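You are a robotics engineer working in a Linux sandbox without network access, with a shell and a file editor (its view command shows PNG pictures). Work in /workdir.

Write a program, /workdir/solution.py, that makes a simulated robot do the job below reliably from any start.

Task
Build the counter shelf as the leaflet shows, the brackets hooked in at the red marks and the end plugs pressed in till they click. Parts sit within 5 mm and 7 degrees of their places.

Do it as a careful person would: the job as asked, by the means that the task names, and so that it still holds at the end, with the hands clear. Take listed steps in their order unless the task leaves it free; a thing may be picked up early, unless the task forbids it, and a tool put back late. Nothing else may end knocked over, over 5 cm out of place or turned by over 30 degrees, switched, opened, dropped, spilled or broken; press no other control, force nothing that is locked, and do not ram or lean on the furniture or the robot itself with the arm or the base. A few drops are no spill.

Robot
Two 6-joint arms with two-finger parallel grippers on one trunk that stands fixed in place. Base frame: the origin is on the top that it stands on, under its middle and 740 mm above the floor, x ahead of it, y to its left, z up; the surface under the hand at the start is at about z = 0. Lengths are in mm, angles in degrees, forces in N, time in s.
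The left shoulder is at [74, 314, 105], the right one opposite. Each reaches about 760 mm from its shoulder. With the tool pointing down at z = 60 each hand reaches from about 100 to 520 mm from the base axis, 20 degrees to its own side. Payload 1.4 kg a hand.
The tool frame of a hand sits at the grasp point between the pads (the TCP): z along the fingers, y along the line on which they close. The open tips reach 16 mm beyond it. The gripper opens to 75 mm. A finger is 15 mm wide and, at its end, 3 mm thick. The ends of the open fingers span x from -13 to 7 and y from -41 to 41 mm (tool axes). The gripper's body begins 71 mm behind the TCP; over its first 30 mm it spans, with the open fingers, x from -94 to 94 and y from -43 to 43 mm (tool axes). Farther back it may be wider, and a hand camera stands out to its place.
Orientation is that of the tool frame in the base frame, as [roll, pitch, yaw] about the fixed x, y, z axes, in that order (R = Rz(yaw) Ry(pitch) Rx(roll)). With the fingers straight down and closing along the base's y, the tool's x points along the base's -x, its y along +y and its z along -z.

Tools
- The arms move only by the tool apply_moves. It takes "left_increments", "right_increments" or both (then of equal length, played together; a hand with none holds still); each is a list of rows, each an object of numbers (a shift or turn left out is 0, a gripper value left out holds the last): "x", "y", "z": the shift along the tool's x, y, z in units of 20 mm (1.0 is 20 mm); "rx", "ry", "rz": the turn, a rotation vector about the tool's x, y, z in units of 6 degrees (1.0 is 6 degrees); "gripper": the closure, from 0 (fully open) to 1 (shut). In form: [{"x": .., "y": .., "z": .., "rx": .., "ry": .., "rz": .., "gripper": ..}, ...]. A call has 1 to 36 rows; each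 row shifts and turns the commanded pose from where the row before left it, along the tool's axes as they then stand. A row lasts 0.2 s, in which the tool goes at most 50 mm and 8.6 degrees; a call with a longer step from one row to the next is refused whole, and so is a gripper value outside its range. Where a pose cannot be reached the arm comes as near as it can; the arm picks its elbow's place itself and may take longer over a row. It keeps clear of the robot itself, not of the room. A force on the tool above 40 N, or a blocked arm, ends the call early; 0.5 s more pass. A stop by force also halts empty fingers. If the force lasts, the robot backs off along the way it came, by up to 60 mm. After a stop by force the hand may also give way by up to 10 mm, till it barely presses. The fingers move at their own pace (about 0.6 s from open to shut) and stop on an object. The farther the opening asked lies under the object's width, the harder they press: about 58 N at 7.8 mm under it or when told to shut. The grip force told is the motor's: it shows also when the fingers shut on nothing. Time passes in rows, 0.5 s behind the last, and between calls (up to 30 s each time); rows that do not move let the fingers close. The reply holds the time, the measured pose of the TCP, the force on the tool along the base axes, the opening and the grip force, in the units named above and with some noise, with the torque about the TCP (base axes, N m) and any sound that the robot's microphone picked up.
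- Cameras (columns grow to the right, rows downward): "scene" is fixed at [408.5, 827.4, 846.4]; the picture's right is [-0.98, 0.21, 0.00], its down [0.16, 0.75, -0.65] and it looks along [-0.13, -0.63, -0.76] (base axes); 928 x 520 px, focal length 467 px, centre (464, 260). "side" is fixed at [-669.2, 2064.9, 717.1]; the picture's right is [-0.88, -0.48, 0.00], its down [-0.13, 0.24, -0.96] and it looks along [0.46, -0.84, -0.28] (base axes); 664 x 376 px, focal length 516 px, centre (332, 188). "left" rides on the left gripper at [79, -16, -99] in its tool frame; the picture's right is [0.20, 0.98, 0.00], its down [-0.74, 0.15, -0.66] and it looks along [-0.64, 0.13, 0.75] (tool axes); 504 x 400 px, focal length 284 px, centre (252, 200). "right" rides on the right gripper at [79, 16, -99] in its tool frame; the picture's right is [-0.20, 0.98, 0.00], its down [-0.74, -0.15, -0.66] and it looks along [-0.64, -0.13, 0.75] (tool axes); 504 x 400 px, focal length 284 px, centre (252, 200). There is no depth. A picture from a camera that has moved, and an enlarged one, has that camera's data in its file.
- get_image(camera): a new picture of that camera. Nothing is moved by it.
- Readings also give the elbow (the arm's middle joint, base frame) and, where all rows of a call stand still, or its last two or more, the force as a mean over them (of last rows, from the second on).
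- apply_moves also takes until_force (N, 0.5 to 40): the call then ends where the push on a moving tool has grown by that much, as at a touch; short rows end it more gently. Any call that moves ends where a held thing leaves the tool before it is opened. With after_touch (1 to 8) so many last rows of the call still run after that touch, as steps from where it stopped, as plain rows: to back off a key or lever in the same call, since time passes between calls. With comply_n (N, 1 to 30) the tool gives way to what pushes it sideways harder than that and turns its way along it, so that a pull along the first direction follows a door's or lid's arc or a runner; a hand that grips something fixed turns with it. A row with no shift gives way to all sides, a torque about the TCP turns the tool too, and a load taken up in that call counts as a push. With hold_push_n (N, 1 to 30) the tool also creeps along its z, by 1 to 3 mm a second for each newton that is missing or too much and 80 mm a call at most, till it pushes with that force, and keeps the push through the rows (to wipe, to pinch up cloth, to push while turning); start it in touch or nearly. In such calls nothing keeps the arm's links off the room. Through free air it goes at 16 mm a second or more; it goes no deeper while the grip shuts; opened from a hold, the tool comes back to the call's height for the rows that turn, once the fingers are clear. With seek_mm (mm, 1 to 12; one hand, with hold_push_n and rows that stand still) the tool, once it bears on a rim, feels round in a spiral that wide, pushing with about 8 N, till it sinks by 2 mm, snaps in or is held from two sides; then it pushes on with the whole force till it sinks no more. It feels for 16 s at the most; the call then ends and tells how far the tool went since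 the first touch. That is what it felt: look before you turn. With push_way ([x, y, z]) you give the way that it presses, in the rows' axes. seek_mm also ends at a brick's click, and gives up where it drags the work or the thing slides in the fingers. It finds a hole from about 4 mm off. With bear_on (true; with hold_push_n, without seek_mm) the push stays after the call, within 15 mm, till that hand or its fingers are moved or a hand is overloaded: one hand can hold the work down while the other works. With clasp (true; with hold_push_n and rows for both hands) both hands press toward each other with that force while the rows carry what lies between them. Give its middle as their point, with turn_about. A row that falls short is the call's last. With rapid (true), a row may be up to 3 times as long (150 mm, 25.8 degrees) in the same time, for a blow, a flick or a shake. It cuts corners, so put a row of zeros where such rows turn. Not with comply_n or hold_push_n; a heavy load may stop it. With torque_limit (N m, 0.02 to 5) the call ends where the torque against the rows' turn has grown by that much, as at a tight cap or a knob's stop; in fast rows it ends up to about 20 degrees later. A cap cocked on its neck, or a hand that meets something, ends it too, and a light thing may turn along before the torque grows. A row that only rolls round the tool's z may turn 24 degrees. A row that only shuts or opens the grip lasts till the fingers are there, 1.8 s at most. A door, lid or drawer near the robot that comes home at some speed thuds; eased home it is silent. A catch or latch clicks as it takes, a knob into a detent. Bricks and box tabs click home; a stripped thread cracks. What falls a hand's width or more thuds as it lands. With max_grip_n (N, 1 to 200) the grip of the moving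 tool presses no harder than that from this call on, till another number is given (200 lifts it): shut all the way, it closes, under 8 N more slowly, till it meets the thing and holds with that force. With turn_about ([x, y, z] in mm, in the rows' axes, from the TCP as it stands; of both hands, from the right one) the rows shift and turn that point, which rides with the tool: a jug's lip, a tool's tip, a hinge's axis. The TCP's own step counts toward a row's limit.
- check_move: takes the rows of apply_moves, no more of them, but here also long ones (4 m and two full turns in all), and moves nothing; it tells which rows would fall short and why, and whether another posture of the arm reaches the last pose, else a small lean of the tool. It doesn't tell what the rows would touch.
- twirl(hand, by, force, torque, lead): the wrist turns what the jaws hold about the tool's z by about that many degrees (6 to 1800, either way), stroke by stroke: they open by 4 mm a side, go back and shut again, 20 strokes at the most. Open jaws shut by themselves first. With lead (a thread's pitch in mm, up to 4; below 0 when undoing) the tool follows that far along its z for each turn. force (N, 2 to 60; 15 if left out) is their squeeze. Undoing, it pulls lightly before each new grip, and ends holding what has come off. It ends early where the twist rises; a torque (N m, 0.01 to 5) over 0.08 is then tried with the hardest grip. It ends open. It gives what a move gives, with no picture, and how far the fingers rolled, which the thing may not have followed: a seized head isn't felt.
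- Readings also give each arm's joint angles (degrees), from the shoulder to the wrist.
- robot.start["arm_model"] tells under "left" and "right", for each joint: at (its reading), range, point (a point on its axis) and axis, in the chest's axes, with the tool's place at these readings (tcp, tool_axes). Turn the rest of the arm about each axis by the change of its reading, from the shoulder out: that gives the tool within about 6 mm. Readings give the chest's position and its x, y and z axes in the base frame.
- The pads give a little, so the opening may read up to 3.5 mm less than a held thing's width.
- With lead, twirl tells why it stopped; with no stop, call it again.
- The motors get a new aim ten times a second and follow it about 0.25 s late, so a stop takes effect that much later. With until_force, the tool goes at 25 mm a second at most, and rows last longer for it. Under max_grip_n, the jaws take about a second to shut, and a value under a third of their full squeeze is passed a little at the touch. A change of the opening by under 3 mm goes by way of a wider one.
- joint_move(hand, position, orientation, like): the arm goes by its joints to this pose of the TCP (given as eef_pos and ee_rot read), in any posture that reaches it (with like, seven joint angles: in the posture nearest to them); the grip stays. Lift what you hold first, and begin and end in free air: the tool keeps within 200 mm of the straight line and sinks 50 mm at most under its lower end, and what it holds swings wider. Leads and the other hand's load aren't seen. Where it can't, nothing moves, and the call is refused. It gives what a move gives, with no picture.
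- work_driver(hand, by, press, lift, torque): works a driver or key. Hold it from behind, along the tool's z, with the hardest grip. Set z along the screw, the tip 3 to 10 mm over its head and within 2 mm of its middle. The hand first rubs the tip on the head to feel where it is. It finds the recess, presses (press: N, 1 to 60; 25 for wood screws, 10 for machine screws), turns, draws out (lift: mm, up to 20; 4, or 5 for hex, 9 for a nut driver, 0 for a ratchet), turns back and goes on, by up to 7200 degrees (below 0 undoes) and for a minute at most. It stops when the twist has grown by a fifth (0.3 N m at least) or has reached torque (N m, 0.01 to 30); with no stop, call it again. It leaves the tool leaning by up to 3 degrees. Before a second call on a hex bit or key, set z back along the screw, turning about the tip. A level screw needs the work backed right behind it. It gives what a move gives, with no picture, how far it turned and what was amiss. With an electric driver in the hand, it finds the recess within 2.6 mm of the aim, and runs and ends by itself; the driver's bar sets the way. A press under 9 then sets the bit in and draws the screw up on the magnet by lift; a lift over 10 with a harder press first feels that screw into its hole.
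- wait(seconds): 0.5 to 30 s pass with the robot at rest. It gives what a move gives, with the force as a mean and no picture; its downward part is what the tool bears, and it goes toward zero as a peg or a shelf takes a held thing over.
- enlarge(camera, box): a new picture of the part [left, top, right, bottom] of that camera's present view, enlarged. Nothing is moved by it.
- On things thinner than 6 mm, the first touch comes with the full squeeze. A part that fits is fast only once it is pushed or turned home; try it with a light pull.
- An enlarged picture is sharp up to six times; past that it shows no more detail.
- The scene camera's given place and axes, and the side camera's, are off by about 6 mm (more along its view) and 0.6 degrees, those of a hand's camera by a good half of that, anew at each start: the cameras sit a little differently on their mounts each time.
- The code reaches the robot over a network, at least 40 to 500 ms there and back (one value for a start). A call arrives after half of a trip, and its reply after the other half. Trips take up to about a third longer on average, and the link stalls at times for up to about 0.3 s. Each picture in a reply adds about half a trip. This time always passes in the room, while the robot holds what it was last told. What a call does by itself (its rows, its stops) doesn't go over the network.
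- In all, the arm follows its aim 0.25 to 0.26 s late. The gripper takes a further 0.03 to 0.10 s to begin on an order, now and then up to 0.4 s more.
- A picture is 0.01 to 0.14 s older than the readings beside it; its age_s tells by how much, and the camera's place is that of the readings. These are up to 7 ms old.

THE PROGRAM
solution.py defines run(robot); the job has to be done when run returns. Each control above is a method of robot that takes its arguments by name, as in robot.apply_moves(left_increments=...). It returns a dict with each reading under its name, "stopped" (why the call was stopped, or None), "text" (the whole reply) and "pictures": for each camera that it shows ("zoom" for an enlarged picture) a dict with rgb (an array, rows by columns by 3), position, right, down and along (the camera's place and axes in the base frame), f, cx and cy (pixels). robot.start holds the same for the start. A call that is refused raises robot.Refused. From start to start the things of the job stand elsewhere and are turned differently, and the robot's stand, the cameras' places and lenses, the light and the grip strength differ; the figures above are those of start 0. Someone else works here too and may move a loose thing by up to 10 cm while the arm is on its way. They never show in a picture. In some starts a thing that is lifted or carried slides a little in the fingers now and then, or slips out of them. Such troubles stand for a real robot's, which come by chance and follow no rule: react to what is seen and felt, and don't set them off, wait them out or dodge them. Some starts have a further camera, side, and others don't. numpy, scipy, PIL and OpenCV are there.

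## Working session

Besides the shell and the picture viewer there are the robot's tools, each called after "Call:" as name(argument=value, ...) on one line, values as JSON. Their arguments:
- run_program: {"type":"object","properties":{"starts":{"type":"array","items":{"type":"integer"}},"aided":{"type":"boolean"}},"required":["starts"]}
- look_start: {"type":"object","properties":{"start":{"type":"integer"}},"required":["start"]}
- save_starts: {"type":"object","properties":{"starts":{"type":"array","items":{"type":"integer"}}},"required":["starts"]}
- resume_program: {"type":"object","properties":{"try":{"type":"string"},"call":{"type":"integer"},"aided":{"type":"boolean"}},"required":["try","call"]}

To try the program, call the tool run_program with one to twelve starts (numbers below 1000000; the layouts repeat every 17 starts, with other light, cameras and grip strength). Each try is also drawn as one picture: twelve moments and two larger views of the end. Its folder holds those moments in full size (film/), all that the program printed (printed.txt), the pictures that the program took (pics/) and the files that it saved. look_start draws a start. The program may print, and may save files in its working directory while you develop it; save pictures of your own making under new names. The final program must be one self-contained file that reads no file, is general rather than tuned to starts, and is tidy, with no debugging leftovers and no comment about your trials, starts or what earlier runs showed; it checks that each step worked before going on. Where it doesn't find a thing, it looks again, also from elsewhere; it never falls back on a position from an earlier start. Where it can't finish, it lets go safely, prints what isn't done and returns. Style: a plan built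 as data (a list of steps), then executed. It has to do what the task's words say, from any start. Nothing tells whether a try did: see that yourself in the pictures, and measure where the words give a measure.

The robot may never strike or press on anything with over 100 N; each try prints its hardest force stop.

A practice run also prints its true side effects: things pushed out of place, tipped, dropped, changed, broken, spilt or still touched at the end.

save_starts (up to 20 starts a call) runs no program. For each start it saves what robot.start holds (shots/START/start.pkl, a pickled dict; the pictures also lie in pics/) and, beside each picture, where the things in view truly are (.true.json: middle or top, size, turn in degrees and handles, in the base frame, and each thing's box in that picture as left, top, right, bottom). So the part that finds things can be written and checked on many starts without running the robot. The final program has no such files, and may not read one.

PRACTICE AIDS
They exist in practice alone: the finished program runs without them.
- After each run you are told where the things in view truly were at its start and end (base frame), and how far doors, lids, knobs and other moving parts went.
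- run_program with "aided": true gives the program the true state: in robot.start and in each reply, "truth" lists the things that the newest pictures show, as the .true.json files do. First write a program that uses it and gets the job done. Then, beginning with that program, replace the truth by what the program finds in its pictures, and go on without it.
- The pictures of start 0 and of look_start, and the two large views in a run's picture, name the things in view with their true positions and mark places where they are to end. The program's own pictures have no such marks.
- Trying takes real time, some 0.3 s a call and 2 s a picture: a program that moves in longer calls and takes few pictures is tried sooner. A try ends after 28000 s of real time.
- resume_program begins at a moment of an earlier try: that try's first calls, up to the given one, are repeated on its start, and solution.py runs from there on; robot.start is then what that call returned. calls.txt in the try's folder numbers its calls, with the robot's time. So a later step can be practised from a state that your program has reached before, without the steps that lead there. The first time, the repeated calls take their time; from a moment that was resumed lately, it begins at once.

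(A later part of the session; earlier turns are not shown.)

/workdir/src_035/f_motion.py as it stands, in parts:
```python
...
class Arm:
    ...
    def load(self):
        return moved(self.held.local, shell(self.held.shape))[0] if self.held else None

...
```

```bash
cd /workdir; grep -n "mv r" runs/035_start166/log.txt | awk -F'c' '{print}' | sed -n '/c92[0-9]/,/c98[0-9]/p' | cut -c1-150; grep -n "^9[3-6][0-9] " runs/035_start166/text.txt | cut -c1-700 | grep -v check_move | grep -v "get_image\|enlarge"
```

```text
1125: 1749 c920     mv r 1 lag [-1.1 0.0 0.2 0.1 0.3 -0.5] F [1.6 0.6 -1.3]
1126: 1755 c923     mv r 18 lag [-0.4 -2.0 2.2 1.0 -1.3 1.1] F [-1.7 -0.9 -2.8]
1129: 1761 c926     mv r 18 lag [-0.0 -0.3 0.2 0.8 0.2 0.1] F [0.2 -0.2 0.0]
1132: 1767 c929     mv r 21 lag [-0.3 0.0 0.3 0.7 0.3 0.0] F [-0.1 0.4 0.3]
1134: 1771 c931     mv r 12 lag [-0.2 -0.5 0.8 0.3 0.3 0.2] F [-0.9 -1.4 -1.0]
1137: 1777 c934     mv r 16 lag [0.0 -0.6 1.4 -1.0 0.1 0.3] F [-0.1 -0.8 -1.2]
1142: 1785 c937     mv r 29 lag [0.3 -0.5 -1.0 -0.6 -1.7 2.1] F [1.2 0.0 0.6]
1145: 1785 c939     mv r 21 lag [1.4 -7.9 -0.0 9.7 -0.3 2.2] F [1.2 0.0 0.6]
1146: 1792 c941     mv r 21 lag [0.6 -0.2 -0.1 0.6 0.2 0.9] F [0.2 0.8 0.1]
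1147: 1792 c942     mv r 23 lag [0.9 -2.9 -1.9 4.3 -0.7 1.1] F [0.2 0.8 0.1]
1148: 1799 c944     mv r 23 lag [0.8 -0.8 0.4 -0.3 -0.9 1.4] F [0.0 -0.4 1.9]
1150: 1800 c946     mv r 1 lag [0.1 0.0 0.1 0.1 0.0 0.3] F [-0.4 0.8 2.4]
1151: 1802 c948     mv r 14 lag [-6.3 4.0 4.5 -13.5 0.8 -7.9] F [0.4 0.3 -0.7]
1152: 1806 c950     mv r 14 lag [0.4 -1.0 1.2 -1.4 0.9 1.0] F [1.0 0.1 -0.5]
1156: 1813 c956     mv r 9 lag [1.1 -0.6 0.3 -0.6 0.4 2.0] F [0.0 1.0 0.4]
1157: 1824 c959     mv r 42 lag [-5.0 0.4 3.8 -1.7 4.0 -2.8] F [0.3 1.0 -2.8]
1203: 1910 c1010     mv r 3 lag [-5.8 1.3 2.7 -2.4 6.0 -2.1] F [-0.2 -1.2 0.6]
1230: 1965 c1040     mv r 3 lag [-5.9 1.2 2.8 -2.3 5.5 -1.9] F [0.2 -1.1 0.2]
1231: 1967 c1042     mv r 3 lag [-5.7 1.1 2.9 -2.3 5.4 -1.9] F [-0.2 -1.2 -1.5]
1237: 1977 c1048     mv r 21 lag [-2.7 -3.1 1.7 -0.7 2.1 -1.9] F [0.9 0.3 1.2]
1240: 1987 c1052     mv r 34 lag [-1.4 -4.4 4.5 -0.7 2.9 1.1] F [0.9 -3.1 -1.4]
1251: 2000 c1055     mv r 31 lag [-5.3 1.4 1.5 0.2 4.1 -2.6] F [0.6 0.5 2.5]
1266: 2045 c1073     mv r 3 lag [-5.7 1.3 3.5 -1.8 5.7 -2.1] F [0.0 -1.6 -1.2]
1267: 2047 c1075     mv r 3 lag [-6.5 1.3 3.4 -1.8 6.0 -2.1] F [-0.5 -2.1 -1.6]
1308: 2076 c1090     mv r 3 lag [-5.6 1.2 2.8 -1.7 5.8 -2.0] F [-0.4 -1.4 -0.2]
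1326: 2131 c1112     mv r 3 lag [-6.1 1.1 2.6 -1.4 5.7 -1.9] F [0.4 -1.1 -0.5]
1327: 2133 c1114     mv r 3 lag [-6.3 1.2 2.6 -1.2 5.6 -1.9] F [-0.7 -1.6 -0.3]
1368: 2163 c1129     mv r 3 lag [-6.4 1.1 2.9 -1.2 6.1 -2.2] F [-0.4 -1.7 0.4]
1374: 2172 c1134     mv r 3 lag [-6.3 1.0 3.4 -1.4 6.1 -2.0] F [0.4 -0.5 -0.7]
1386: 2213 c1151     mv r 3 lag [-6.9 0.9 3.2 -1.3 6.2 -2.0] F [-0.7 -0.4 0.2]
1387: 2215 c1153     mv r 3 lag [-7.1 0.9 3.1 -1.4 6.3 -2.0] F [-0.6 -0.3 -1.3]
1461: 2279 c1176     mv r 3 lag [-6.8 1.0 2.6 -1.4 6.4 -2.0] F [-0.3 -0.2 -1.1]
1465: 2292 c1179     mv r 29 lag [-0.7 -2.2 0.6 -0.1 2.2 0.7] F [-0.4 -0.5 0.6]
1468: 2298 c1182     mv r 17 lag [-0.5 -1.2 1.7 -1.1 1.5 1.2] F [0.4 0.7 0.1]
1471: 2304 c1185     mv r 22 lag [-0.1 -1.4 1.3 -0.7 1.1 1.5] F [-0.5 -0.2 0.0]
1473: 2309 c1187     mv r 14 lag [0.0 -0.8 1.4 -1.1 1.0 1.4] F [0.1 0.2 0.0]
1475: 2312 c1189     mv r 12 lag [-0.1 -1.0 1.5 -1.3 1.0 1.5] F [0.8 -0.3 -0.3]
1477: 2314 c1191     mv r 1 lag [0.1 0.3 0.1 0.1 0.0 0.6] F [-0.2 1.9 -0.3]
1479: 2320 c1194     mv r 16 lag [-0.3 -1.8 1.6 -1.3 1.0 1.3] F [-0.2 -0.7 0.7]
1484: 2324 c1197     mv r 9 lag [-0.2 -1.4 1.9 -0.8 0.8 1.5] F [-0.1 0.4 -0.6]
1485: 2331 c1199     mv r 25 lag [1.2 0.0 1.3 -2.2 -0.1 2.4] F [-0.7 0.2 -1.7]
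1488: 2336 c1202     mv r 15 lag [0.7 -0.4 0.7 -0.6 1.4 1.3] F [-0.8 1.2 0.6]
1489: 2342 c1204     mv r 21 lag [0.7 -1.1 0.5 0.2 -0.2 0.9] F [0.2 -0.4 2.3]
1491: 2343 c1206     mv r 1 lag [0.4 -0.2 0.2 -0.1 0.1 0.4] F [0.6 0.9 0.7]
1492: 2349 c1209     mv r 14 lag [0.6 -1.5 1.4 -1.6 0.9 0.9] F [0.5 -0.1 -0.7]
1495: 2358 c1212     mv r 34 lag [0.4 -2.0 0.4 -2.4 2.8 -0.8] F [-0.1 0.7 0.4]
1498: 2364 c1215     mv r 15 lag [0.1 -1.4 1.5 -0.5 1.5 1.1] F [-0.6 0.5 -0.6]
1501: 2368 c1218     mv r 13 lag [0.1 -2.0 1.7 -0.6 1.7 1.0] F [-0.6 0.6 0.7]
1504: 2375 c1221     mv r 21 lag [0.0 -0.5 1.3 -0.6 1.6 1.1] F [0.2 1.5 -0.2]
1506: 2379 c1223     mv r 13 lag [0.0 -1.6 1.3 -0.3 1.6 1.3] F [0.3 -0.8 0.0]
1508: 2380 c1225     mv r 1 lag [0.1 -0.2 0.1 0.2 0.2 1.0] F [-0.6 2.3 -0.7]
1510: 2386 c1228     mv r 16 lag [-0.3 -1.5 1.9 -1.3 1.8 0.7] F [-0.2 0.7 -0.3]
1515: 2395 c1231     mv r 28 lag [-3.0 -3.7 6.9 -4.8 5.1 -1.9] F [-1.4 -1.8 -3.1]
1530: 2412 c1244     mv r 16 lag [-3.8 -2.2 3.9 -2.1 4.1 -0.8] F [0.7 0.1 0.4]
1536: 2421 c1250     mv r 18 lag [-3.6 -2.0 4.4 -2.7 3.8 -0.8] F [0.3 1.2 0.8]
1542: 2428 c1256     mv r 15 lag [-3.5 -1.8 4.3 -2.6 3.8 -0.7] F [1.4 0.1 1.1]
1544: 2434 c1258     mv r 20 lag [-3.5 -2.0 4.2 -2.6 3.8 -0.6] F [0.3 0.8 1.9]
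1551: 2442 c1264     mv r 19 lag [-3.2 -2.0 4.2 -2.7 3.4 -0.8] F [1.0 0.7 2.2]
1553: 2447 c1266     mv r 19 lag [-3.4 -2.4 4.6 -3.0 3.6 -0.9] F [0.2 0.7 0.2]
1559: 2456 c1272     mv r 20 lag [-3.3 -2.7 4.6 -3.0 3.7 -0.8] F [0.5 -0.5 1.0]
1561: 2460 c1274     mv r 17 lag [-3.2 -3.8 2.9 -5.7 2.5 -0.9] F [-0.2 -0.4 7.2]
1569: 2477 c1281     mv r 56 lag [-3.3 -2.8 3.2 -4.7 2.4 -1.1] F [-1.2 0.1 3.6]
1571: 2482 c1283     mv r 18 lag [-3.2 -4.3 2.3 -7.5 1.8 -0.9] F [-0.3 -0.9 6.8]
1577: 2489 c1289     mv r 11 lag [-3.4 -2.8 4.7 -3.7 3.1 -0.8] F [0.0 -0.2 0.2]
1589: 2507 c1301     mv r 14 lag [-3.3 -2.1 3.7 -2.9 3.2 -0.9] F [0.5 0.7 0.8]
1598: 2516 c1308     mv r 16 lag [-3.8 -2.5 3.8 -2.0 4.1 -0.7] F [0.3 -0.2 0.3]
1605: 2524 c1314     mv r 14 lag [-3.4 -2.6 4.8 -3.3 3.0 -0.7] F [0.2 0.1 1.1]
1607: 2529 c1316     mv r 20 lag [-3.3 -2.3 3.9 -2.9 3.3 -0.8] F [0.6 0.5 1.1]
1614: 2538 c1322     mv r 20 lag [-3.4 -2.1 3.7 -2.5 3.1 -1.0] F [-0.1 1.0 2.3]
1616: 2543 c1324     mv r 20 lag [-3.4 -2.5 4.4 -2.8 3.7 -0.9] F [0.4 0.4 1.8]
1623: 2552 c1330     mv r 19 lag [-3.4 -2.4 4.0 -2.4 4.0 -1.0] F [0.5 0.4 4.2]
1625: 2556 c1332     mv r 17 lag [-3.3 -3.6 2.3 -4.5 2.7 -0.7] F [-0.9 0.4 4.8]
1631: 2574 c1339     mv r 57 lag [-3.4 -2.9 3.4 -4.8 2.5 -1.3] F [-0.6 1.4 4.2]
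1633: 2579 c1341     mv r 18 lag [-3.3 -4.3 2.3 -7.2 1.8 -1.1] F [-1.6 -0.4 7.5]
1640: 2586 c1347     mv r 10 lag [-3.7 -2.5 4.5 -4.0 3.6 -1.0] F [-0.4 0.4 0.4]
1653: 2602 c1360     mv r 14 lag [-3.4 -2.7 4.8 -3.4 3.1 -0.6] F [0.1 1.4 1.9]
1660: 2609 c1366     mv r 14 lag [-3.4 -2.4 4.0 -2.8 3.3 -0.6] F [0.6 0.9 1.2]
1668: 2616 c1372     mv r 14 lag [-3.4 -2.1 3.4 -2.2 3.7 -0.6] F [0.7 1.0 1.7]
1670: 2622 c1374     mv r 20 lag [-3.7 -2.1 3.7 -2.2 3.8 -0.7] F [-0.3 0.3 1.0]
1676: 2630 c1380     mv r 20 lag [-3.5 -2.3 4.2 -2.6 3.6 -0.9] F [0.2 1.0 2.0]
1678: 2636 c1382     mv r 20 lag [-3.4 -2.0 3.6 -2.2 3.5 -0.5] F [0.2 0.8 -0.5]
1684: 2644 c1388     mv r 20 lag [-3.3 -1.9 3.7 -2.1 3.6 -0.6] F [0.0 0.1 1.8]
1686: 2649 c1390     mv r 17 lag [-3.5 -3.5 2.7 -4.8 3.0 -0.9] F [-0.5 0.8 5.3]
1693: 2666 c1397     mv r 58 lag [-3.2 -1.9 2.1 -3.3 2.8 -0.6] F [0.1 1.6 4.7]
1695: 2671 c1399     mv r 17 lag [-3.2 -3.4 1.5 -6.3 2.3 -0.7] F [-0.2 0.6 8.2]
1702: 2678 c1405     mv r 10 lag [-3.4 -1.9 3.8 -2.7 3.7 -0.5] F [-0.4 0.7 0.1]
1718: 2693 c1419     mv r 13 lag [-3.4 -1.9 3.8 -2.4 3.6 -0.5] F [1.4 -0.2 2.9]
1727: 2702 c1426     mv r 13 lag [-3.6 -2.5 4.7 -3.1 4.0 -0.9] F [-0.4 0.3 -0.1]
1735: 2710 c1432     mv r 14 lag [-3.7 -2.4 3.9 -2.4 4.1 -0.7] F [0.0 0.5 -0.6]
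1737: 2715 c1434     mv r 20 lag [-3.6 -2.2 3.6 -2.3 4.0 -0.6] F [0.7 -0.9 1.1]
1745: 2724 c1440     mv r 20 lag [-3.6 -2.0 3.8 -2.7 3.7 -0.7] F [0.0 -0.2 0.4]
1747: 2730 c1442     mv r 20 lag [-3.5 -2.1 3.9 -2.8 4.0 -0.8] F [0.3 -0.7 0.5]
1755: 2739 c1449     mv r 19 lag [-3.4 -2.2 4.2 -2.9 3.4 -0.9] F [0.7 0.9 0.8]
1757: 2744 c1451     mv r 17 lag [-3.2 -3.4 2.2 -4.6 2.9 -0.8] F [0.9 0.1 6.3]
1763: 2761 c1458     mv r 56 lag [-3.1 -2.5 2.8 -4.2 2.4 -1.0] F [1.0 0.7 5.2]
1765: 2766 c1460     mv r 17 lag [-3.1 -3.8 1.6 -6.6 1.9 -1.0] F [0.2 -0.3 8.2]
1772: 2772 c1466     mv r 10 lag [-3.6 -1.9 3.4 -2.6 3.5 -0.5] F [0.1 0.2 0.6]
1782: 2786 c1474     mv r 11 lag [-3.2 -2.9 5.0 -3.2 3.3 -0.7] F [0.2 -0.2 -0.9]
1783: 2789 c1476     mv r 3 lag [-4.0 -0.8 3.2 -0.5 3.7 -0.6] F [1.2 0.3 2.5]
1795: 2805 c1487     mv r 17 lag [-3.6 -2.0 3.7 -1.9 3.8 -0.6] F [0.4 -0.3 1.0]
1803: 2813 c1493     mv r 15 lag [-3.8 -2.3 4.1 -1.8 4.2 -0.8] F [0.8 -0.7 -0.3]
1811: 2820 c1499     mv r 15 lag [-3.6 -1.7 3.9 -2.3 3.9 -0.6] F [-0.3 0.0 1.2]
1813: 2826 c1501     mv r 20 lag [-3.4 -2.2 4.4 -2.1 3.8 -0.5] F [0.7 -0.3 2.2]
1820: 2834 c1507     mv r 19 lag [-3.3 -2.2 4.0 -1.9 3.8 -0.8] F [0.8 1.5 1.5]
1822: 2840 c1509     mv r 20 lag [-3.5 -2.1 3.8 -2.0 3.8 -0.6] F [0.4 -0.2 -0.8]
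1830: 2848 c1515     mv r 19 lag [-3.4 -1.9 3.7 -2.2 3.7 -0.8] F [1.1 1.4 3.6]
1832: 2853 c1517     mv r 17 lag [-3.2 -3.6 2.9 -5.0 2.9 -0.7] F [0.8 0.3 4.7]
1840: 2871 c1524     mv r 58 lag [-3.2 -1.9 3.4 -2.9 3.1 -0.6] F [0.4 0.6 2.2]
1842: 2875 c1526     mv r 15 lag [-3.1 -3.2 2.5 -5.3 2.4 -0.9] F [0.6 -0.3 5.6]
1848: 2880 c1532     mv r 1 lag [-1.6 -1.4 2.3 -1.9 2.4 -0.3] F [-1.8 6.4 7.2]
1849: 2885 c1535     mv r 14 lag [-4.1 -2.0 3.6 -2.3 4.5 -0.9] F [1.0 -0.2 -0.2]
1856: 2890 c1541     mv r 1 lag [-3.3 -0.8 2.3 -0.3 2.2 0.1] F [0.6 1.7 2.6]
1857: 2897 c1544     mv r 22 lag [-3.8 -2.5 4.6 -2.2 3.4 -1.0] F [-0.3 -3.2 -2.9]
1858: 2902 c1546     mv r 14 lag [-3.7 -2.6 3.2 -2.4 2.8 -1.1] F [0.1 -1.6 2.3]
1859: 2904 c1548     mv r 4 lag [-2.7 -3.0 2.8 -3.8 2.4 -0.8] F [-0.5 0.6 0.4]
1861: 2906 c1550     mv r 4 lag [-2.7 -3.2 3.3 -4.1 2.4 -0.9] F [-0.3 0.5 0.9]
1863: 2908 c1552     mv r 4 lag [-2.8 -3.6 2.5 -5.1 1.8 -1.0] F [0.3 0.0 5.8]
1865: 2911 c1554     mv r 7 lag [-3.4 -0.6 3.7 -0.1 3.6 -0.4] F [0.6 0.8 0.5]
1866: 2916 c1556     mv r 19 lag [-3.9 -2.9 5.6 -3.5 4.6 -1.1] F [-0.3 -1.3 -2.5]
1868: 2925 c1560     mv r 12 lag [-5.7 1.3 1.5 0.8 4.0 -0.5] F [0.0 1.1 2.0]
1869: 2928 c1563     mv r 3 lag [-7.3 1.3 3.4 -1.6 7.0 -2.7] F [0.1 -0.5 -0.9]
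1870: 2931 c1565     mv r 3 lag [-7.0 1.3 3.3 -1.7 6.8 -2.5] F [0.2 -1.2 -1.8]
931:931 apply_moves clock: 1771.0 | left_eef_pos: [266.8, 415.7, 376.4] | left_ee_rot: [-177.1, 66.8, -147.2] | left_ft_force: [-0.7, -0.6, -0.2] | left_torque: [-0.05, 0.0, 0.06] | left_finger_gap: 75.1 | left_finger_force: 0.0 | left_joint angles: [-29.3, -35.2, 0.0, 89.9, 58.5, 90.3, 1.4] | left_elbow: [-55.0, 235.0, 320.9] | right_eef_pos: [315.3, 16.8, 275.4] | right_ee_rot: [-174.3, 48.4, -105.7] | right_ft_force: [-0.9, -1.4, -1.0] | right_torque: [-0.03, 0.02, 0.0] | right_finger_gap: 38.2 | right_finger_force: 0.1 | right_joint angles: [47.1, 1.9, 0.0, 78.6, 52.6, 75.5, -18.3] | right_elbow: [78.9, -279.0, 369.0] | right joints allow a turn about the tool's z of: [140.0, -100.0] | c
932:932 apply_moves clock: 1772.4 | left_eef_pos: [266.8, 415.7, 376.4] | left_ee_rot: [-177.1, 66.8, -147.2] | left_ft_force: [0.7, -0.1, -0.4] | left_mean force: [-0.04, -0.45, -0.01] | left_torque: [0.01, 0.02, 0.0] | left_finger_gap: 75.1 | left_finger_force: 0.1 | left_joint angles: [-29.3, -35.2, 0.0, 89.9, 58.5, 90.3, 1.4] | left_elbow: [-55.0, 235.0, 320.9] | right_eef_pos: [315.3, 16.8, 275.5] | right_ee_rot: [-174.2, 48.4, -105.6] | right_ft_force: [-1.1, -1.1, -0.4] | right_mean force: [-0.23, 0.04, 0.06] | right_torque: [0.0, 0.02, -0.02] | right_finger_gap: 19.1 | right_finger_force: 54.8 | right_joint angles: [47.1, 1.9, 0.0, 78.6, 52.6, 75.5, -18.3] | right_elbow: [78.9, -279.
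934:934 apply_moves clock: 1777.0 | left_eef_pos: [266.9, 415.8, 376.3] | left_ee_rot: [-177.1, 66.8, -147.2] | left_ft_force: [0.0, -0.5, 0.2] | left_torque: [-0.01, -0.02, -0.01] | left_finger_gap: 75.1 | left_finger_force: 0.0 | left_joint angles: [-29.3, -35.1, 0.0, 89.9, 58.5, 90.3, 1.4] | left_elbow: [-55.0, 235.0, 320.9] | right_eef_pos: [316.3, 18.2, 317.0] | right_ee_rot: [-173.5, 49.4, -105.1] | right_ft_force: [-0.1, -0.8, -1.2] | right_torque: [0.02, -0.02, 0.03] | right_finger_gap: 19.1 | right_finger_force: 54.9 | right_joint angles: [47.2, 6.1, 0.0, 63.9, 61.9, 75.5, -18.2] | right_elbow: [93.0, -265.1, 367.7] | right joints allow a turn about the tool's z of: [140.0, -100.0] 
937:937 apply_moves clock: 1785.4 | left_eef_pos: [267.0, 416.0, 376.1] | left_ee_rot: [-177.1, 66.7, -147.3] | left_ft_force: [-0.7, 0.6, 0.4] | left_torque: [-0.03, 0.01, 0.06] | left_finger_gap: 75.1 | left_finger_force: 0.1 | left_joint angles: [-29.3, -35.1, 0.0, 89.9, 58.4, 90.3, 1.3] | left_elbow: [-55.0, 235.0, 320.9] | right_eef_pos: [170.8, -88.7, 67.6] | right_ee_rot: [177.2, -41.3, 19.3] | right_ft_force: [1.2, 0.0, 0.6] | right_torque: [0.06, -0.03, -0.05] | right_finger_gap: 19.1 | right_finger_force: 55.1 | right_joint angles: [98.8, -16.3, 0.0, 148.9, 41.9, 131.1, -101.6] | right_elbow: [68.1, -354.1, 357.9] | right joints allow a turn about the tool's z of: [30.0, -10.0] | c
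941:941 apply_moves clock: 1792.4 | left_eef_pos: [267.1, 416.1, 376.0] | left_ee_rot: [-177.2, 66.7, -147.3] | left_ft_force: [0.1, -0.8, 0.2] | left_torque: [-0.01, 0.0, 0.0] | left_finger_gap: 75.1 | left_finger_force: 0.1 | left_joint angles: [-29.3, -35.1, 0.0, 89.9, 58.4, 90.3, 1.3] | left_elbow: [-55.0, 235.0, 320.9] | right_eef_pos: [169.5, -68.4, 46.5] | right_ee_rot: [178.3, -41.0, 18.8] | right_ft_force: [0.2, 0.8, 0.1] | right_torque: [-0.02, -0.04, 0.02] | right_finger_gap: 19.1 | right_finger_force: 54.7 | right_joint angles: [98.0, -8.7, 0.0, 148.8, 32.8, 130.6, -102.7] | right_elbow: [63.0, -320.0, 366.1] | right joints allow a turn about the tool's z of: [0.0, -10.0] | chest
944:944 apply_moves clock: 1798.8 | left_eef_pos: [267.2, 416.1, 376.0] | left_ee_rot: [-177.2, 66.7, -147.3] | left_ft_force: [0.6, -0.6, -0.4] | left_torque: [-0.02, 0.03, 0.02] | left_finger_gap: 75.1 | left_finger_force: 0.0 | left_joint angles: [-29.3, -35.1, 0.0, 90.0, 58.4, 90.2, 1.3] | left_elbow: [-55.0, 235.0, 320.9] | right_eef_pos: [170.3, -70.2, 33.7] | right_ee_rot: [178.9, -41.3, 18.1] | right_ft_force: [0.0, -0.4, 1.9] | right_torque: [-0.05, -0.09, 0.02] | right_finger_gap: 19.1 | right_finger_force: 54.8 | right_joint angles: [98.0, -6.7, 0.0, 151.0, 28.4, 130.8, -102.4] | right_elbow: [62.1, -310.9, 367.1] | right joints allow a turn about the tool's z of: [0.0, -10.0] | c
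946:946 apply_moves clock: 1800.4 | left_eef_pos: [267.0, 416.1, 376.0] | left_ee_rot: [-177.2, 66.7, -147.3] | left_ft_force: [0.2, 0.1, 0.1] | left_torque: [-0.01, 0.01, 0.04] | left_finger_gap: 75.1 | left_finger_force: 0.0 | left_joint angles: [-29.3, -35.1, 0.0, 90.0, 58.4, 90.2, 1.3] | left_elbow: [-55.0, 235.0, 320.9] | right_eef_pos: [169.3, -69.9, 34.4] | right_ee_rot: [179.5, -41.4, 17.7] | right_ft_force: [-0.4, 0.8, 2.4] | right_torque: [-0.08, -0.04, 0.04] | right_finger_gap: 19.1 | right_finger_force: 54.9 | right_joint angles: [98.2, -6.8, 0.0, 151.1, 28.2, 130.8, -102.1] | right_elbow: [62.1, -310.9, 367.1] | right joints allow a turn about the tool's z of: [0.0, -10.0] | che
947:947 apply_moves clock: 1801.8 | left_eef_pos: [267.0, 416.1, 375.9] | left_ee_rot: [-177.2, 66.7, -147.3] | left_ft_force: [-0.6, -0.5, 0.0] | left_mean force: [0.17, -0.46, -0.1] | left_torque: [-0.04, 0.04, -0.01] | left_finger_gap: 75.1 | left_finger_force: 0.0 | left_joint angles: [-29.3, -35.1, 0.0, 90.0, 58.4, 90.2, 1.3] | left_elbow: [-55.0, 235.0, 320.9] | right_eef_pos: [168.4, -69.4, 34.3] | right_ee_rot: [180.0, -41.4, 17.2] | right_ft_force: [0.4, 0.3, -0.7] | right_mean force: [-0.25, 1.12, 0.44] | right_torque: [-0.05, -0.04, 0.01] | right_finger_gap: 37.1 | right_finger_force: 0.1 | right_joint angles: [98.5, -6.8, 0.0, 151.1, 28.1, 130.8, -101.6] | right_elbow: [62.1, -31
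950:950 apply_moves clock: 1806.4 | left_eef_pos: [267.1, 416.1, 375.9] | left_ee_rot: [-177.2, 66.7, -147.4] | left_ft_force: [-0.2, -0.5, 0.6] | left_torque: [0.01, -0.01, 0.02] | left_finger_gap: 75.1 | left_finger_force: 0.1 | left_joint angles: [-29.4, -35.1, 0.0, 90.0, 58.4, 90.2, 1.3] | left_elbow: [-55.0, 235.0, 320.9] | right_eef_pos: [146.2, -76.6, 58.1] | right_ee_rot: [-177.3, -40.8, 15.5] | right_ft_force: [1.0, 0.1, -0.5] | right_torque: [0.05, -0.02, -0.04] | right_finger_gap: 37.1 | right_finger_force: 0.0 | right_joint angles: [105.2, -11.8, 0.0, 147.8, 40.2, 130.8, -92.7] | right_elbow: [69.0, -332.9, 363.1] | right joints allow a turn about the tool's z of: [10.0, -20.0] |
953:953 apply_moves clock: 1808.7 | left_eef_pos: [266.1, 414.9, 376.9] | left_ee_rot: [-177.2, 67.0, -147.4] | left_ft_force: [-0.9, 1.8, 0.0] | left_torque: [0.04, -0.02, -0.02] | left_finger_gap: 75.1 | left_finger_force: 0.1 | left_joint angles: [-29.1, -35.4, 0.0, 90.0, 58.4, 90.4, 1.3] | left_elbow: [-56.0, 234.9, 320.0] | right_eef_pos: [146.2, -76.5, 58.3] | right_ee_rot: [-177.2, -40.8, 15.4] | right_ft_force: [0.6, 0.3, -1.1] | right_torque: [-0.01, -0.01, -0.02] | right_finger_gap: 37.1 | right_finger_force: 0.1 | right_joint angles: [105.2, -11.8, 0.0, 147.8, 40.2, 130.7, -92.7] | right_elbow: [69.0, -332.9, 363.1] | left joints allow a turn about the tool's z of: [130.0, -120.0]
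954:954 apply_moves clock: 1810.1 | left_eef_pos: [265.6, 414.1, 377.4] | left_ee_rot: [-177.1, 67.2, -147.4] | left_ft_force: [-0.8, -0.4, 0.5] | left_mean force: [-0.34, 0.79, 0.13] | left_torque: [-0.01, -0.02, -0.04] | left_finger_gap: 43.9 | left_finger_force: 0.0 | left_joint angles: [-29.1, -35.6, 0.0, 90.0, 58.4, 90.4, 1.4] | left_elbow: [-57.1, 235.1, 320.0] | right_eef_pos: [146.1, -76.4, 58.3] | right_ee_rot: [-177.2, -40.8, 15.4] | right_ft_force: [1.1, 0.3, 0.1] | right_mean force: [-0.06, -0.09, -0.83] | right_torque: [0.04, 0.0, -0.01] | right_finger_gap: 37.1 | right_finger_force: 0.1 | right_joint angles: [105.2, -11.8, 0.0, 147.8, 40.2, 130.7, -92.7] | right_elbow: [69.0, -
956:956 apply_moves clock: 1813.3 | left_eef_pos: [265.7, 414.0, 377.3] | left_ee_rot: [-177.1, 67.2, -147.5] | left_ft_force: [-0.6, 0.6, 0.9] | left_torque: [0.03, 0.03, -0.03] | left_finger_gap: 43.9 | left_finger_force: 0.0 | left_joint angles: [-29.0, -35.6, 0.0, 90.0, 58.4, 90.4, 1.4] | left_elbow: [-57.1, 235.1, 320.0] | right_eef_pos: [141.8, -90.1, 58.2] | right_ee_rot: [-174.1, -40.3, 13.2] | right_ft_force: [0.0, 1.0, 0.4] | right_torque: [0.05, -0.01, 0.02] | right_finger_gap: 37.1 | right_finger_force: 0.1 | right_joint angles: [107.5, -16.1, 0.0, 150.6, 41.4, 130.4, -89.4] | right_elbow: [76.1, -350.8, 359.2] | right joints allow a turn about the tool's z of: [40.0, -10.0] | ch
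958:958 apply_moves clock: 1819.0 | left_eef_pos: [265.9, 413.8, 377.0] | left_ee_rot: [-177.1, 67.1, -147.5] | left_ft_force: [-0.6, 0.6, 0.3] | left_torque: [-0.03, 0.02, -0.03] | left_finger_gap: 43.9 | left_finger_force: 0.0 | left_joint angles: [-29.0, -35.6, 0.0, 90.1, 58.4, 90.4, 1.4] | left_elbow: [-57.1, 235.1, 320.0] | right_eef_pos: [185.5, -55.5, 362.5] | right_ee_rot: [-99.2, 16.8, -29.4] | right_ft_force: [-1.3, 0.2, -1.5] | right_torque: [0.04, -0.01, -0.01] | right_finger_gap: 37.1 | right_finger_force: 0.1 | right_joint angles: [82.9, -46.6, 0.0, 120.3, 25.6, 109.4, -69.8] | right_elbow: [39.2, -471.0, 286.0] | right joints allow a turn about the tool's z of: [190.0, -50.0] 
959:959 apply_moves clock: 1824.2 | left_eef_pos: [266.0, 413.6, 376.9] | left_ee_rot: [-177.2, 67.1, -147.6] | left_ft_force: [-0.2, 0.6, -0.3] | left_torque: [0.06, 0.02, -0.02] | left_finger_gap: 43.9 | left_finger_force: 0.1 | left_joint angles: [-28.9, -35.6, 0.0, 90.1, 58.3, 90.4, 1.4] | left_elbow: [-57.1, 235.1, 320.0] | right_eef_pos: [259.4, -433.0, 354.7] | right_ee_rot: [-176.5, 62.4, 152.2] | right_ft_force: [0.3, 1.0, -2.8] | right_torque: [-0.08, 0.03, 0.02] | right_finger_gap: 37.1 | right_finger_force: 0.0 | right_joint angles: [-35.2, -34.2, 0.0, 92.0, 59.8, 87.0, -3.4] | right_elbow: [-45.0, -226.1, 322.9] | right joints allow a turn about the tool's z of: [130.0, -120.0] 
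961:961 apply_moves clock: 1829.8 | left_eef_pos: [275.9, -17.4, 447.1] | left_ee_rot: [-72.1, 68.0, -128.0] | left_ft_force: [-0.5, 0.8, 0.5] | left_torque: [-0.03, 0.02, -0.01] | left_finger_gap: 43.9 | left_finger_force: 0.1 | left_joint angles: [52.4, -23.4, 0.0, 100.6, 6.2, 87.6, 21.3] | left_elbow: [8.0, 366.9, 347.0] | right_eef_pos: [259.2, -432.7, 355.6] | right_ee_rot: [-177.1, 62.5, 151.4] | right_ft_force: [0.2, 1.0, -2.0] | right_torque: [-0.03, -0.04, -0.07] | right_finger_gap: 37.1 | right_finger_force: 0.0 | right_joint angles: [-35.3, -34.2, 0.0, 91.8, 59.8, 86.9, -3.1] | right_elbow: [-45.0, -226.1, 322.9] | left joints allow a turn about the tool's z of: [130.0, -90.0] | c
962:962 apply_moves clock: 1834.6 | left_eef_pos: [154.3, -45.9, 63.3] | left_ee_rot: [-176.5, 53.0, 108.0] | left_ft_force: [-0.4, 0.2, 1.5] | left_torque: [0.06, 0.07, 0.03] | left_finger_gap: 43.9 | left_finger_force: 0.1 | left_joint angles: [73.6, -10.5, 0.0, 143.1, -5.6, 87.8, 1.0] | left_elbow: [52.1, 327.0, 365.1] | right_eef_pos: [259.0, -432.9, 356.3] | right_ee_rot: [-177.2, 62.6, 151.4] | right_ft_force: [-0.1, 1.1, -1.8] | right_torque: [-0.06, -0.01, -0.05] | right_finger_gap: 37.1 | right_finger_force: 0.0 | right_joint angles: [-35.3, -34.2, 0.0, 91.7, 59.9, 86.9, -3.1] | right_elbow: [-45.0, -226.1, 322.9] | left joints allow a turn about the tool's z of: [120.0, -120.0] | c
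965:965 apply_moves clock: 1840.0 | left_eef_pos: [156.0, -56.7, 56.3] | left_ee_rot: [-176.1, 52.4, 108.7] | left_ft_force: [0.1, 0.5, 0.8] | left_torque: [-0.01, -0.01, -0.04] | left_finger_gap: 43.9 | left_finger_force: 0.1 | left_joint angles: [73.9, -6.6, 0.0, 141.3, -7.1, 88.2, 1.6] | left_elbow: [57.1, 310.2, 366.8] | right_eef_pos: [259.1, -433.2, 356.7] | right_ee_rot: [-177.2, 62.7, 151.3] | right_ft_force: [-0.1, 1.3, -2.4] | right_torque: [-0.08, 0.0, -0.02] | right_finger_gap: 37.1 | right_finger_force: 0.0 | right_joint angles: [-35.4, -34.2, 0.0, 91.6, 59.9, 86.9, -3.0] | right_elbow: [-45.1, -226.1, 324.2] | left joints allow a turn about the tool's z of: [120.0, -120.0] | ch
968:968 apply_moves clock: 1846.3 | left_eef_pos: [161.3, -77.0, 40.0] | left_ee_rot: [-176.6, 52.4, 109.0] | left_ft_force: [0.1, 0.2, -0.3] | left_torque: [0.05, 0.02, 0.01] | left_finger_gap: 43.9 | left_finger_force: 0.0 | left_joint angles: [74.5, 0.5, 0.0, 139.2, -12.1, 89.4, 2.1] | left_elbow: [66.1, 279.0, 369.1] | right_eef_pos: [259.0, -432.9, 357.6] | right_ee_rot: [-177.3, 62.8, 151.2] | right_ft_force: [0.2, 0.3, -1.5] | right_torque: [-0.04, -0.01, -0.03] | right_finger_gap: 37.1 | right_finger_force: 0.0 | right_joint angles: [-35.4, -34.1, 0.0, 91.4, 59.9, 86.9, -3.0] | right_elbow: [-44.0, -225.9, 324.0] | left joints allow a turn about the tool's z of: [120.0, -120.0] | che
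969:969 apply_moves clock: 1847.7 | left_eef_pos: [161.2, -77.4, 40.3] | left_ee_rot: [-176.7, 52.5, 109.0] | left_ft_force: [-0.2, 1.9, 0.2] | left_mean force: [-0.18, 0.71, 0.3] | left_torque: [0.04, -0.01, -0.04] | left_finger_gap: 25.2 | left_finger_force: 55.3 | left_joint angles: [74.5, 0.5, 0.0, 139.2, -12.2, 89.5, 2.1] | left_elbow: [66.0, 278.1, 368.9] | right_eef_pos: [259.0, -432.9, 357.7] | right_ee_rot: [-177.3, 62.8, 151.2] | right_ft_force: [0.3, 1.2, -1.4] | right_mean force: [0.31, 0.42, -1.71] | right_torque: [-0.04, -0.04, 0.0] | right_finger_gap: 37.1 | right_finger_force: 0.0 | right_joint angles: [-35.4, -34.1, 0.0, 91.4, 59.9, 86.8, -3.0] | right_elbow: [-44.0, -225.9,
```

```bash
cd /workdir; export OMP_NUM_THREADS=1; cat > /tmp/a.py <<'E'
import pickle,glob,numpy as np
np.set_printoptions(precision=1,suppress=True,linewidth=200)
L=[];B=[]
for d in sorted(glob.glob('runs/03[345]_*')):
    try: R=pickle.load(open(d+'/rec.pkl','rb'))
    except Exception as e: continue
    for x in R:
        if not x[3]: 
            (B if '166' in d and x[1]=='right' and x[0]>957 else L).append(x[5]-x[4])
L=np.array(L);B=np.array(B)
print(len(L))
for p in (50,90,97,99): print(p,np.percentile(abs(L),p,axis=0))
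for th in ([2,3,3,4.5,3.5,3.5],[1.6,2.6,2.6,4,3,3]):
    print(th,(abs(L)>th).any(1).mean(),(abs(B)>th).any(1).mean(),(abs(L)>th).mean(0)*100)
E
python3 /tmp/a.py; grep "mv l" runs/035_start159/log.txt | sed -n '/c4[3-9][0-9] /p' | cut -c1-120 | head -20; grep "mv r" runs/034_start151/log.txt | sed -n '/c8[6-9][0-9] /p' | cut -c1-120 | head -20
```

```text
4080
50 [0.5 0.8 1.  1.4 1.1 1. ]
90 [1.1 1.5 1.7 2.3 1.8 1.6]
97 [1.8 1.8 2.1 4.2 2.5 2.1]
99 [2.7 2.6 2.6 6.7 3.2 3. ]
[2, 3, 3, 4.5, 3.5, 3.5] 0.04534313725490196 0.88 [2.1 0.8 0.7 2.4 0.8 0.8]
[1.6, 2.6, 2.6, 4, 3, 3] 0.08112745098039216 0.88 [4.1 1.  1.1 3.4 1.2 1. ]
  734 c435     mv l 19 lag [-1.2 -1.3 -1.5 -0.3 3.5 -0.2] F [-3.0 -0.3 6.6]
  740 c442     mv l 19 lag [-1.0 -1.7 -2.1 -0.7 4.1 0.0] F [-4.2 0.9 9.1]
  747 c449     mv l 19 lag [-1.0 -1.8 -2.2 -1.2 4.1 -0.2] F [-2.0 0.5 8.1]
  752 c451     mv l 22 lag [-0.9 -2.0 -2.3 -1.7 3.8 -0.2] F [-2.8 -0.1 9.3]
  761 c458     mv l 30 lag [-0.8 -1.5 -2.0 -2.1 3.3 -0.2] F [-0.3 -0.3 6.3]
  766 c460     mv l 20 lag [-0.6 -1.3 -1.9 -2.5 3.1 -0.3] F [0.0 -0.4 6.3]
  775 c466     mv l 35 lag [-1.0 -2.2 -2.0 -3.0 4.7 -1.1] F [-0.8 0.8 7.0]
  780 c468     mv l 18 lag [-1.6 -2.9 -1.9 -0.2 3.2 -1.8] F [-3.4 2.6 6.3]
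  805 c476     mv l 105 lag [-1.8 -2.5 -2.8 -2.2 6.0 -1.9] F [3.5 3.5 5.8]
  810 c478     mv l 22 lag [-1.8 -2.9 -2.1 -2.8 6.0 -1.9] F [2.1 3.9 6.5]
  828 c490     mv l 24 lag [-0.6 0.4 -0.2 -0.4 0.2 -0.2] F [0.9 0.6 -0.6]
  833 c492     mv l 24 lag [-0.3 -0.1 -1.1 2.2 1.9 -1.4] F [0.4 -0.6 0.3]
  837 c495     mv l 11 lag [-0.9 0.7 -0.5 1.7 1.2 0.0] F [0.4 -0.2 -0.4]
 1905 c862     mv r 26 lag [-0.4 0.5 1.2 1.5 0.8 1.2] F [-1.0 -0.1 -1.4]
 1908 c864     mv r 1 lag [-0.3 -0.0 -0.0 0.2 0.2 -0.4] F [0.6 0.2 0.6]
 1914 c867     mv r 17 lag [-0.5 -0.8 -0.8 -0.7 1.4 -0.2] F [-0.6 -0.8 0.5]
 1922 c870     mv r 23 lag [0.5 -1.4 0.1 2.0 -1.3 -1.5] F [-0.7 1.9 5.2]
 1927 c873     mv r 16 lag [0.7 -1.6 -0.3 3.2 -2.0 -2.3] F [-0.9 2.6 7.7]
 1933 c876     mv r 16 lag [0.9 -2.1 -0.4 4.3 -2.8 -2.7] F [-0.7 2.0 10.2]
 1939 c878     mv r 23 lag [1.0 -2.7 -1.6 5.7 -5.2 -3.5] F [0.0 3.9 13.0]
 1945 c880     mv r 20 lag [1.1 -3.6 -1.3 4.0 -6.5 -4.5] F [1.4 4.7 15.4]
 1950 c882     mv r 20 lag [1.2 -3.1 -2.3 5.5 -6.8 -4.0] F [2.1 4.0 15.4]
 1957 c884     mv r 24 lag [1.2 -4.2 -2.4 4.7 -8.7 -5.2] F [0.0 3.6 19.6]
 1962 c886     mv r 17 lag [2.0 -4.5 -2.1 4.8 -8.1 -4.9] F [1.9 8.1 18.8]
 1964 c888     mv r 1 lag [0.2 0.5 -0.0 0.2 -1.0 0.1] F [1.0 -1.1 2.4]
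 1972 c892     mv r 14 lag [-0.8 -0.5 -0.5 0.1 -3.7 -1.7] F [-0.7 -1.9 3.5]
 1977 c895     mv r 11 lag [0.4 0.3 -0.1 0.2 -1.2 -0.3] F [-0.9 1.2 1.1]
 1982 c897     mv r 18 lag [2.6 1.0 0.1 -0.9 -3.2 1.4] F [1.1 1.0 -1.2]
```

```bash
cd /workdir; cat src/c_parts.py; grep -n "^def \|^class \|    def " src/d_vision.py src/b_shapes.py src/a_math.py | cut -c1-150; sed -n '/^def tally/,/^class Belief/p' src/d_vision.py
```

```text
# ---------------------------------------------------------------------------
# The kit. In the finished shelf x runs along it, y to its back and z up
# ---------------------------------------------------------------------------

SOCKET_X, SOCKET_Y, PLINTH_TOP = 120.0, 55.0, 17.5
PEG_X, HOLE_Y, BOARD = 85.0, -38.0, 9.2


def plinth_shape():
    pieces, marks = [(box(170, 85, (0, PLINTH_TOP)), WOOD, 1)], []
    for x in (-SOCKET_X, SOCKET_X):
        socket = layers((18.5, 15.35, PLINTH_TOP), (18.5, 15.35, 66.1), (17.4, 14.25, 68.6))
        pieces.append((socket + (x, SOCKET_Y, 0), GREY, 0))
        marks.append((patch(14.4, 11.4, (68.6, 68.6)) + (x, SOCKET_Y, 0), (0, 0, 1), None))
    return Shape(pieces, marks)


def upright_shape():
    """Its origin is the middle of its foot."""
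    marks = [(patch(10.6, 7.6, (280, 280)), (0, 0, 1), None)]
    for s in (-1, 1):
        marks += [(patch((3.3 * s, 7.7 * s), (-10, -10), (z, z + 18)), (0, -1, 0), None) for z in range(62, 223, 32)]
        for z in (62, 190):
            marks += [(patch((8.1 * s, 13.1 * s), (-10, -10), (z, z + 50)), (0, -1, 0), RED),
                      (patch((13.1 * s, 13.1 * s), (-10, 4), (z, z + 50)), (s, 0, 0), RED)]
    return Shape([(layers((11.5, 8.5, 0), (13.1, 10, 3), (13.1, 10, 280)), GREY, 0)], marks)


def bracket_shape():
    """Its origin is the top of its heel."""
    pieces = [(prism((-6.8, 6.8), [(0, 0), (0, -48), (-12, -48), (-106, -14), (-106, 0)]), GREY, 0),
              (box(6.8, (-106, -100), (0, 6)), GREY, 0)]
    hook = [(3.7, -2), (8, -2), (9.5, -3.5), (9.5, -12.4), (8, -13.9), (5.2, -13.9), (3.7, -12.4)]
    for z, x in itertools.product((0, -32), ((4.2, 6.8), (-6.8, -4.2))):
        pieces += [(box(x, (0, 3.7), (z - 8, z - 2)), GREY, 0), (prism(x, hook) + (0, 0, z), GREY, 0)]
    return Shape(pieces)


def board_shape():
    """Its origin is the middle of its underside."""
    pieces, marks = [(box(160, 48, (0, BOARD)), WOOD, 0.5)], []
    for s in (-1, 1):
        pieces.append((layers((4, (-28, 30), 0), (2, (-26, 28), -6)) + (106 * s, 0, 0), WOOD, 0))
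        marks += [(ring(PEG_X * s, HOLE_Y, z, 4.2), (0, 0, z - 5), None) for z in (0, BOARD)]
    return Shape(pieces, marks)


def rail_shape():
    """Its origin is the middle of its underside."""
    pieces = [(box(120, 6, (0, 20)), GREEN, 1)]
    for x in (-PEG_X, PEG_X):
        pieces += [(np.vstack([ring(x, 0, 0, 3.2, 6), ring(x, 0, -4.5, 3.2, 6)]), GREEN, 0),
                   (np.vstack([ring(x, 0, -4.5, 3.2, 6), ring(x, 0, -8, 1.5, 6)]), GREEN, 0)]
    return Shape(pieces)


def plug_shape():
    """Its origin is the middle of its head's underside."""
    return Shape([(box(12.9, 9.9, (0, 14)), GREY, 1.5), (layers((9.5, 6.5, 0), (9.5, 6.5, -8), (8.3, 5.3, -10)), GREY, 0)])


def tray_shape(side):
    """Its y runs away from the robot; side is 1 for the left tray and -1 for the right one."""
    boxes = [box(110, 170, (0, 8))]
    for s in (-1, 1):
        boxes += [box((107 * s, 110 * s), 170, (8, 15)), box(107, (167 * s, 170 * s), (8, 15)),
                  box((25 + 3.6 * s, 25 + 7.4 * s), (-80, 120), (8, 18)), box((-95, -61), (95 * s, 105 * s), (8, 18)),
                  box((78 + 5.5 * s, 78 + 9.3 * s), 60, (8, 30))]
        boxes += [box((-25 + 7.2 * s, -25 + 11 * s), (y - 53, y - 23), (8, 28)) for y in (0, 155)]
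    boxes += [box((-34, -16), (y - 136, y - 124), (8, 41)) for y in (0, 155)]
    return Shape([(corners * (-side, 1, 1), GREY, 0.7) for corners in boxes])


def leaflet_shape():
    return Shape([(prism((-210, 210), [(-96.5, 0), (96.5, 0), (39, 265), (37, 265)]), GREY, 0)])


SHAPES = {"plinth": plinth_shape(), "upright": upright_shape(), "bracket": bracket_shape(), "board": board_shape(),
          "rail": rail_shape(), "plug": plug_shape(), "left tray": tray_shape(1), "right tray": tray_shape(-1),
          "leaflet": leaflet_shape()}


def flips(height, turns=(0, 180)):
    """The half turns that leave a part of this height in much the same space."""
    return [shift(z=height / 2) @ turn(x=x) @ turn(z=z) @ shift(z=-height / 2) for x in (0, 180) for z in turns]


FLIPS = {"board": flips(BOARD), "upright": flips(280), "rail": flips(20, [0])}
TRAYS = ("left tray", "right tray")
FIXTURES = ("plinth", *TRAYS, "leaflet")


def grid(*ranges):
    return np.array(list(itertools.product(*map(np.atleast_1d, ranges))), float)


# weight: N; grips: (axis to close along, width, points for the pads); flats: (way to close along, width, middle, height) for
# pinching it where it lies flat; turns: about z, those that leave it the same; keys: the points that must line up, to
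# within slack; way: its offsets from its place, from free air on, each with the push (N) at its end and how near to it
# the keys must come; caught: from this near to its place it would drag the shelf along if pulled out
Part = collections.namedtuple("Part", "weight grips flats turns keys slack way caught", defaults=[(), (0,), None, None, None, 0])
PARTS = {
    "plinth": Part(7, [(axis, width, grid((-SOCKET_X, SOCKET_X), SOCKET_Y, 52)) for axis, width in ((0, 37), (1, 30.7))]),
    "upright": Part(2.2, [(0, 26.2, grid(0, 0, range(80, 221, 20))), (1, 20, grid(0, 0, range(80, 221, 35)))], (), (0,),
                    grid((-13, 13), 0, (0, 30)), (1.5, 1.5, 7),
                    [((0, 0, 62), 0, 0), ((0, 0, 38), (0, 0, -0.5), 8), ((0, 0, 0), (0, 0, -4), 3.5)], 36),
    "bracket": Part(0.7, [(0, 13.6, grid(0, range(-96, -5, 10), (-6, -13))), (2, 48, grid((-7, 0, 7), (-7, -4), -24))],
                    [((0, 0.17, 0.98), 52.3 + 0.362 * y, (0, y, -26.2 - 0.181 * y), 13.6) for y in range(-90, -19, 10)], (0,),
                    grid(0, 9, (-8, -40)), (0.7, 3, 1.8),
                    [((0, -15, 9), 0, 0), ((0, 0, 9), (0, 1, 0), 4), ((0, 0, 0), (0, 0.5, -4), 3)]),
    "board": Part(1.8, [(2, BOARD, np.vstack([grid(range(-75, 76, 25), (-34, -24, 24, 34), 4.6), grid((-145, 145), (-34, -15, 10), 4.6)]))],
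                  (), (0,), grid((-120, 120), (-48, 48), 0), (2.5, 3, 5),
                  [((0, -7, 17), 0, 0), ((0, 0, 15), (0, 1.3, 0), 7), ((0, 0, 0), (0, 1.2, -2.5), 3.8)]),
    "rail": Part(0.5, [(1, 12, grid(range(-60, 61, 20), 0, (12, 15))), (2, 20, grid(range(-50, 51, 25), (-7, 0, 7), 10))],
                 [((0, 0, 1), 20, (x, 0, 10), 12) for x in (-55, 0, 55)], (0, 180),
                 grid((-PEG_X, PEG_X), 0, -8), (1.3, 1.3, 3.5),
                 [((0, 0, 14), 0, 0), ((0, 0, 0), (0, 0, -3), 2.5)]),
    "plug": Part(0.1, [(0, 25.8, grid(0, (-3, 0, 3), (9, 12, 15))), (1, 19.8, grid((-4, 0, 4), 0, (9, 12, 15))),
                       (0, 19, grid(0, 0, -13)), (1, 13, grid(0, 0, -13))], (), (0, 180),
                 grid((-8, 8), 0, -10), (1.1, 1.1, 3),
                 [((0, 0, 15), 0, 0), ((0, 0, 2), (0, 0, -2), 3)]),
}
src/d_vision.py:9:class Body:
src/d_vision.py:12:    def __init__(self, name, shape=None, local=None, parent=None):
src/d_vision.py:20:    def pose(self):
src/d_vision.py:24:    def pose(self, T):
src/d_vision.py:28:    def middle(self):
src/d_vision.py:32:    def setting(self):
src/d_vision.py:35:    def displace(self, setting, twist):
src/d_vision.py:38:    def screws(self):
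src/d_vision.py:41:    def chain(self):
src/d_vision.py:45:def camera_pose(picture):
src/d_vision.py:49:def solids(bodies):
src/d_vision.py:54:def screens(bodies):
src/d_vision.py:60:def first_hit(eye, points, blockers):
src/d_vision.py:76:def hidden(eye, points, blockers, slack=0.6):
src/d_vision.py:80:class Lens:
src/d_vision.py:83:    def __init__(self, picture, camera):
src/d_vision.py:88:    def project(self, points):
src/d_vision.py:94:    def shows(self, pixels, border=3):
src/d_vision.py:97:    def sight(self, points, blockers):
src/d_vision.py:103:    def flow(self, points):
src/d_vision.py:112:class View(Lens):
src/d_vision.py:115:    def __init__(self, picture, camera):
src/d_vision.py:126:    def bare(self, pixels):
src/d_vision.py:130:    def claim(self, outline):
src/d_vision.py:138:    def _colours(rgb):
src/d_vision.py:150:    def distance(self):
src/d_vision.py:170:    def lookup(self, maps, layer, pixels):
src/d_vision.py:177:    def agreement(self, edges, layer, weight, faces, colour, tint, reach):
src/d_vision.py:186:    def edges_across(self, pixels, normals, reach):
src/d_vision.py:206:class Outline:
src/d_vision.py:209:    def __init__(self, view, body, blockers, most=260, border=3, fresh=False):
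src/d_vision.py:243:    def lines(self):
src/d_vision.py:251:    def collect(self, reach):
src/d_vision.py:256:    def match(self, slack):
src/d_vision.py:265:    def evidence(self, slack=None):
src/d_vision.py:275:    def tints(self, colour):
src/d_vision.py:279:    def colour_share(self):
src/d_vision.py:283:def tally(body, views):
src/d_vision.py:294:def turned_over(body, turns, views):
src/d_vision.py:301:def support(outlines):
src/d_vision.py:311:class Belief:
src/d_vision.py:314:    def __init__(self):
src/d_vision.py:317:    def own(self, body):
src/d_vision.py:321:    def loosen(self, body, spread, axes=None, keep=1.0):
src/d_vision.py:333:    def forget(self, body):
src/d_vision.py:338:    def screws(self, body, base):
src/d_vision.py:346:    def attach(self, body, parent):
src/d_vision.py:353:    def doubt(self, body, base=None, points=None):
src/d_vision.py:358:    def spreads(self, body, base, points):
src/d_vision.py:363:    def snapshot(self):
src/d_vision.py:366:    def restore(self, snapshot, state=None):
src/d_vision.py:372:    def solve(self, start, state, outlines, slacks):
src/d_vision.py:387:    def guesses(self, outlines, count, tries, wide):
src/d_vision.py:435:    def fit(self, view, bodies, scene, least=0.4, evidence=1.5, tries=4000, count=3, wide=False):
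src/d_vision.py:437:        def outlines(some, most, border=3):
src/b_shapes.py:10:def box(x, y, z):
src/b_shapes.py:15:def layers(*levels):
src/b_shapes.py:20:def prism(x, outline):
src/b_shapes.py:25:def ring(x, y, z, radius, corners=8):
src/b_shapes.py:30:def patch(x, y, z):
src/b_shapes.py:36:def bounding_planes(hull):
src/b_shapes.py:46:class Shape:
src/b_shapes.py:49:    def __init__(self, pieces, marks=(), creased=True):
src/b_shapes.py:60:    def depth(self, points):
src/b_shapes.py:64:    def _sample_edges(self, pieces, hulls, marks):
src/b_shapes.py:90:    def _sample_faces(self, pieces, hulls, marks):
src/a_math.py:20:def rot(vector):
src/a_math.py:25:def rotvec(matrix):
src/a_math.py:29:def pose(position=(0, 0, 0), rotation=None):
src/a_math.py:37:def shift(x=0.0, y=0.0, z=0.0):
src/a_math.py:41:def shifts(vectors):
src/a_math.py:47:def turn(x=0.0, y=0.0, z=0.0):
src/a_math.py:52:def level(x, y, z, yaw):
src/a_math.py:56:def inv(T):
src/a_math.py:60:def apply(T, points):
src/a_math.py:64:def norm(v):
src/a_math.py:68:def unit(v):
src/a_math.py:73:def frame(position, z, y):
src/a_math.py:82:def nudged(T, twist, pivot):
src/a_math.py:88:def difference(A, B, point=(0, 0, 0)):
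src/a_math.py:93:def blend(A, B, share):
src/a_math.py:97:def screws(T):
src/a_math.py:105:def sway(points):
src/a_math.py:111:def heading(T, axis=0):
src/a_math.py:115:def wrap(angle):
def tally(body, views):
    """In some views, each with its screens: how much more of a body's edges and red marks is there than by chance, and how much shows."""
    total = np.zeros(2)
    for outline in (Outline(view, body, hiding, 2000) for view, hiding in views):
        if len(outline.point):
            outline.collect(5)
            red = (outline.tints(RED) - 0.3) @ (outline.colour == RED)
            total += outline.weight @ (outline.match(0.7)[3] - 0.4) + red, outline.weight.sum()
    return total


def turned_over(body, turns, views):
    """Which of some turns about its own axes best fits a body to some views, and by what lead."""
    totals = [tally(Body(body.name, body.shape, body.pose @ T), views)[0] for T in turns]
    note("turns", np.array(totals))
    return turns[np.argmax(totals)], max(totals) - max(totals[0], 0)


def support(outlines):
    """The share of the outlines that lies on edges, lessened where the colours are wrong."""
    outlines = [o for o in outlines if len(o.point)]
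    if not outlines:
        return 0.0
    weights = [o.weight * np.where(o.crease, 0.6, 1) for o in outlines]
    shares = [min(1, (0.5 if o.scale > 1.6 else 0.3) + o.colour_share()) for o in outlines]
    return float(sum(w @ o.match(0)[3] / 0.89 * share for w, o, share in zip(weights, outlines, shares)) / sum(w.sum() for w in weights))


class Belief:
```

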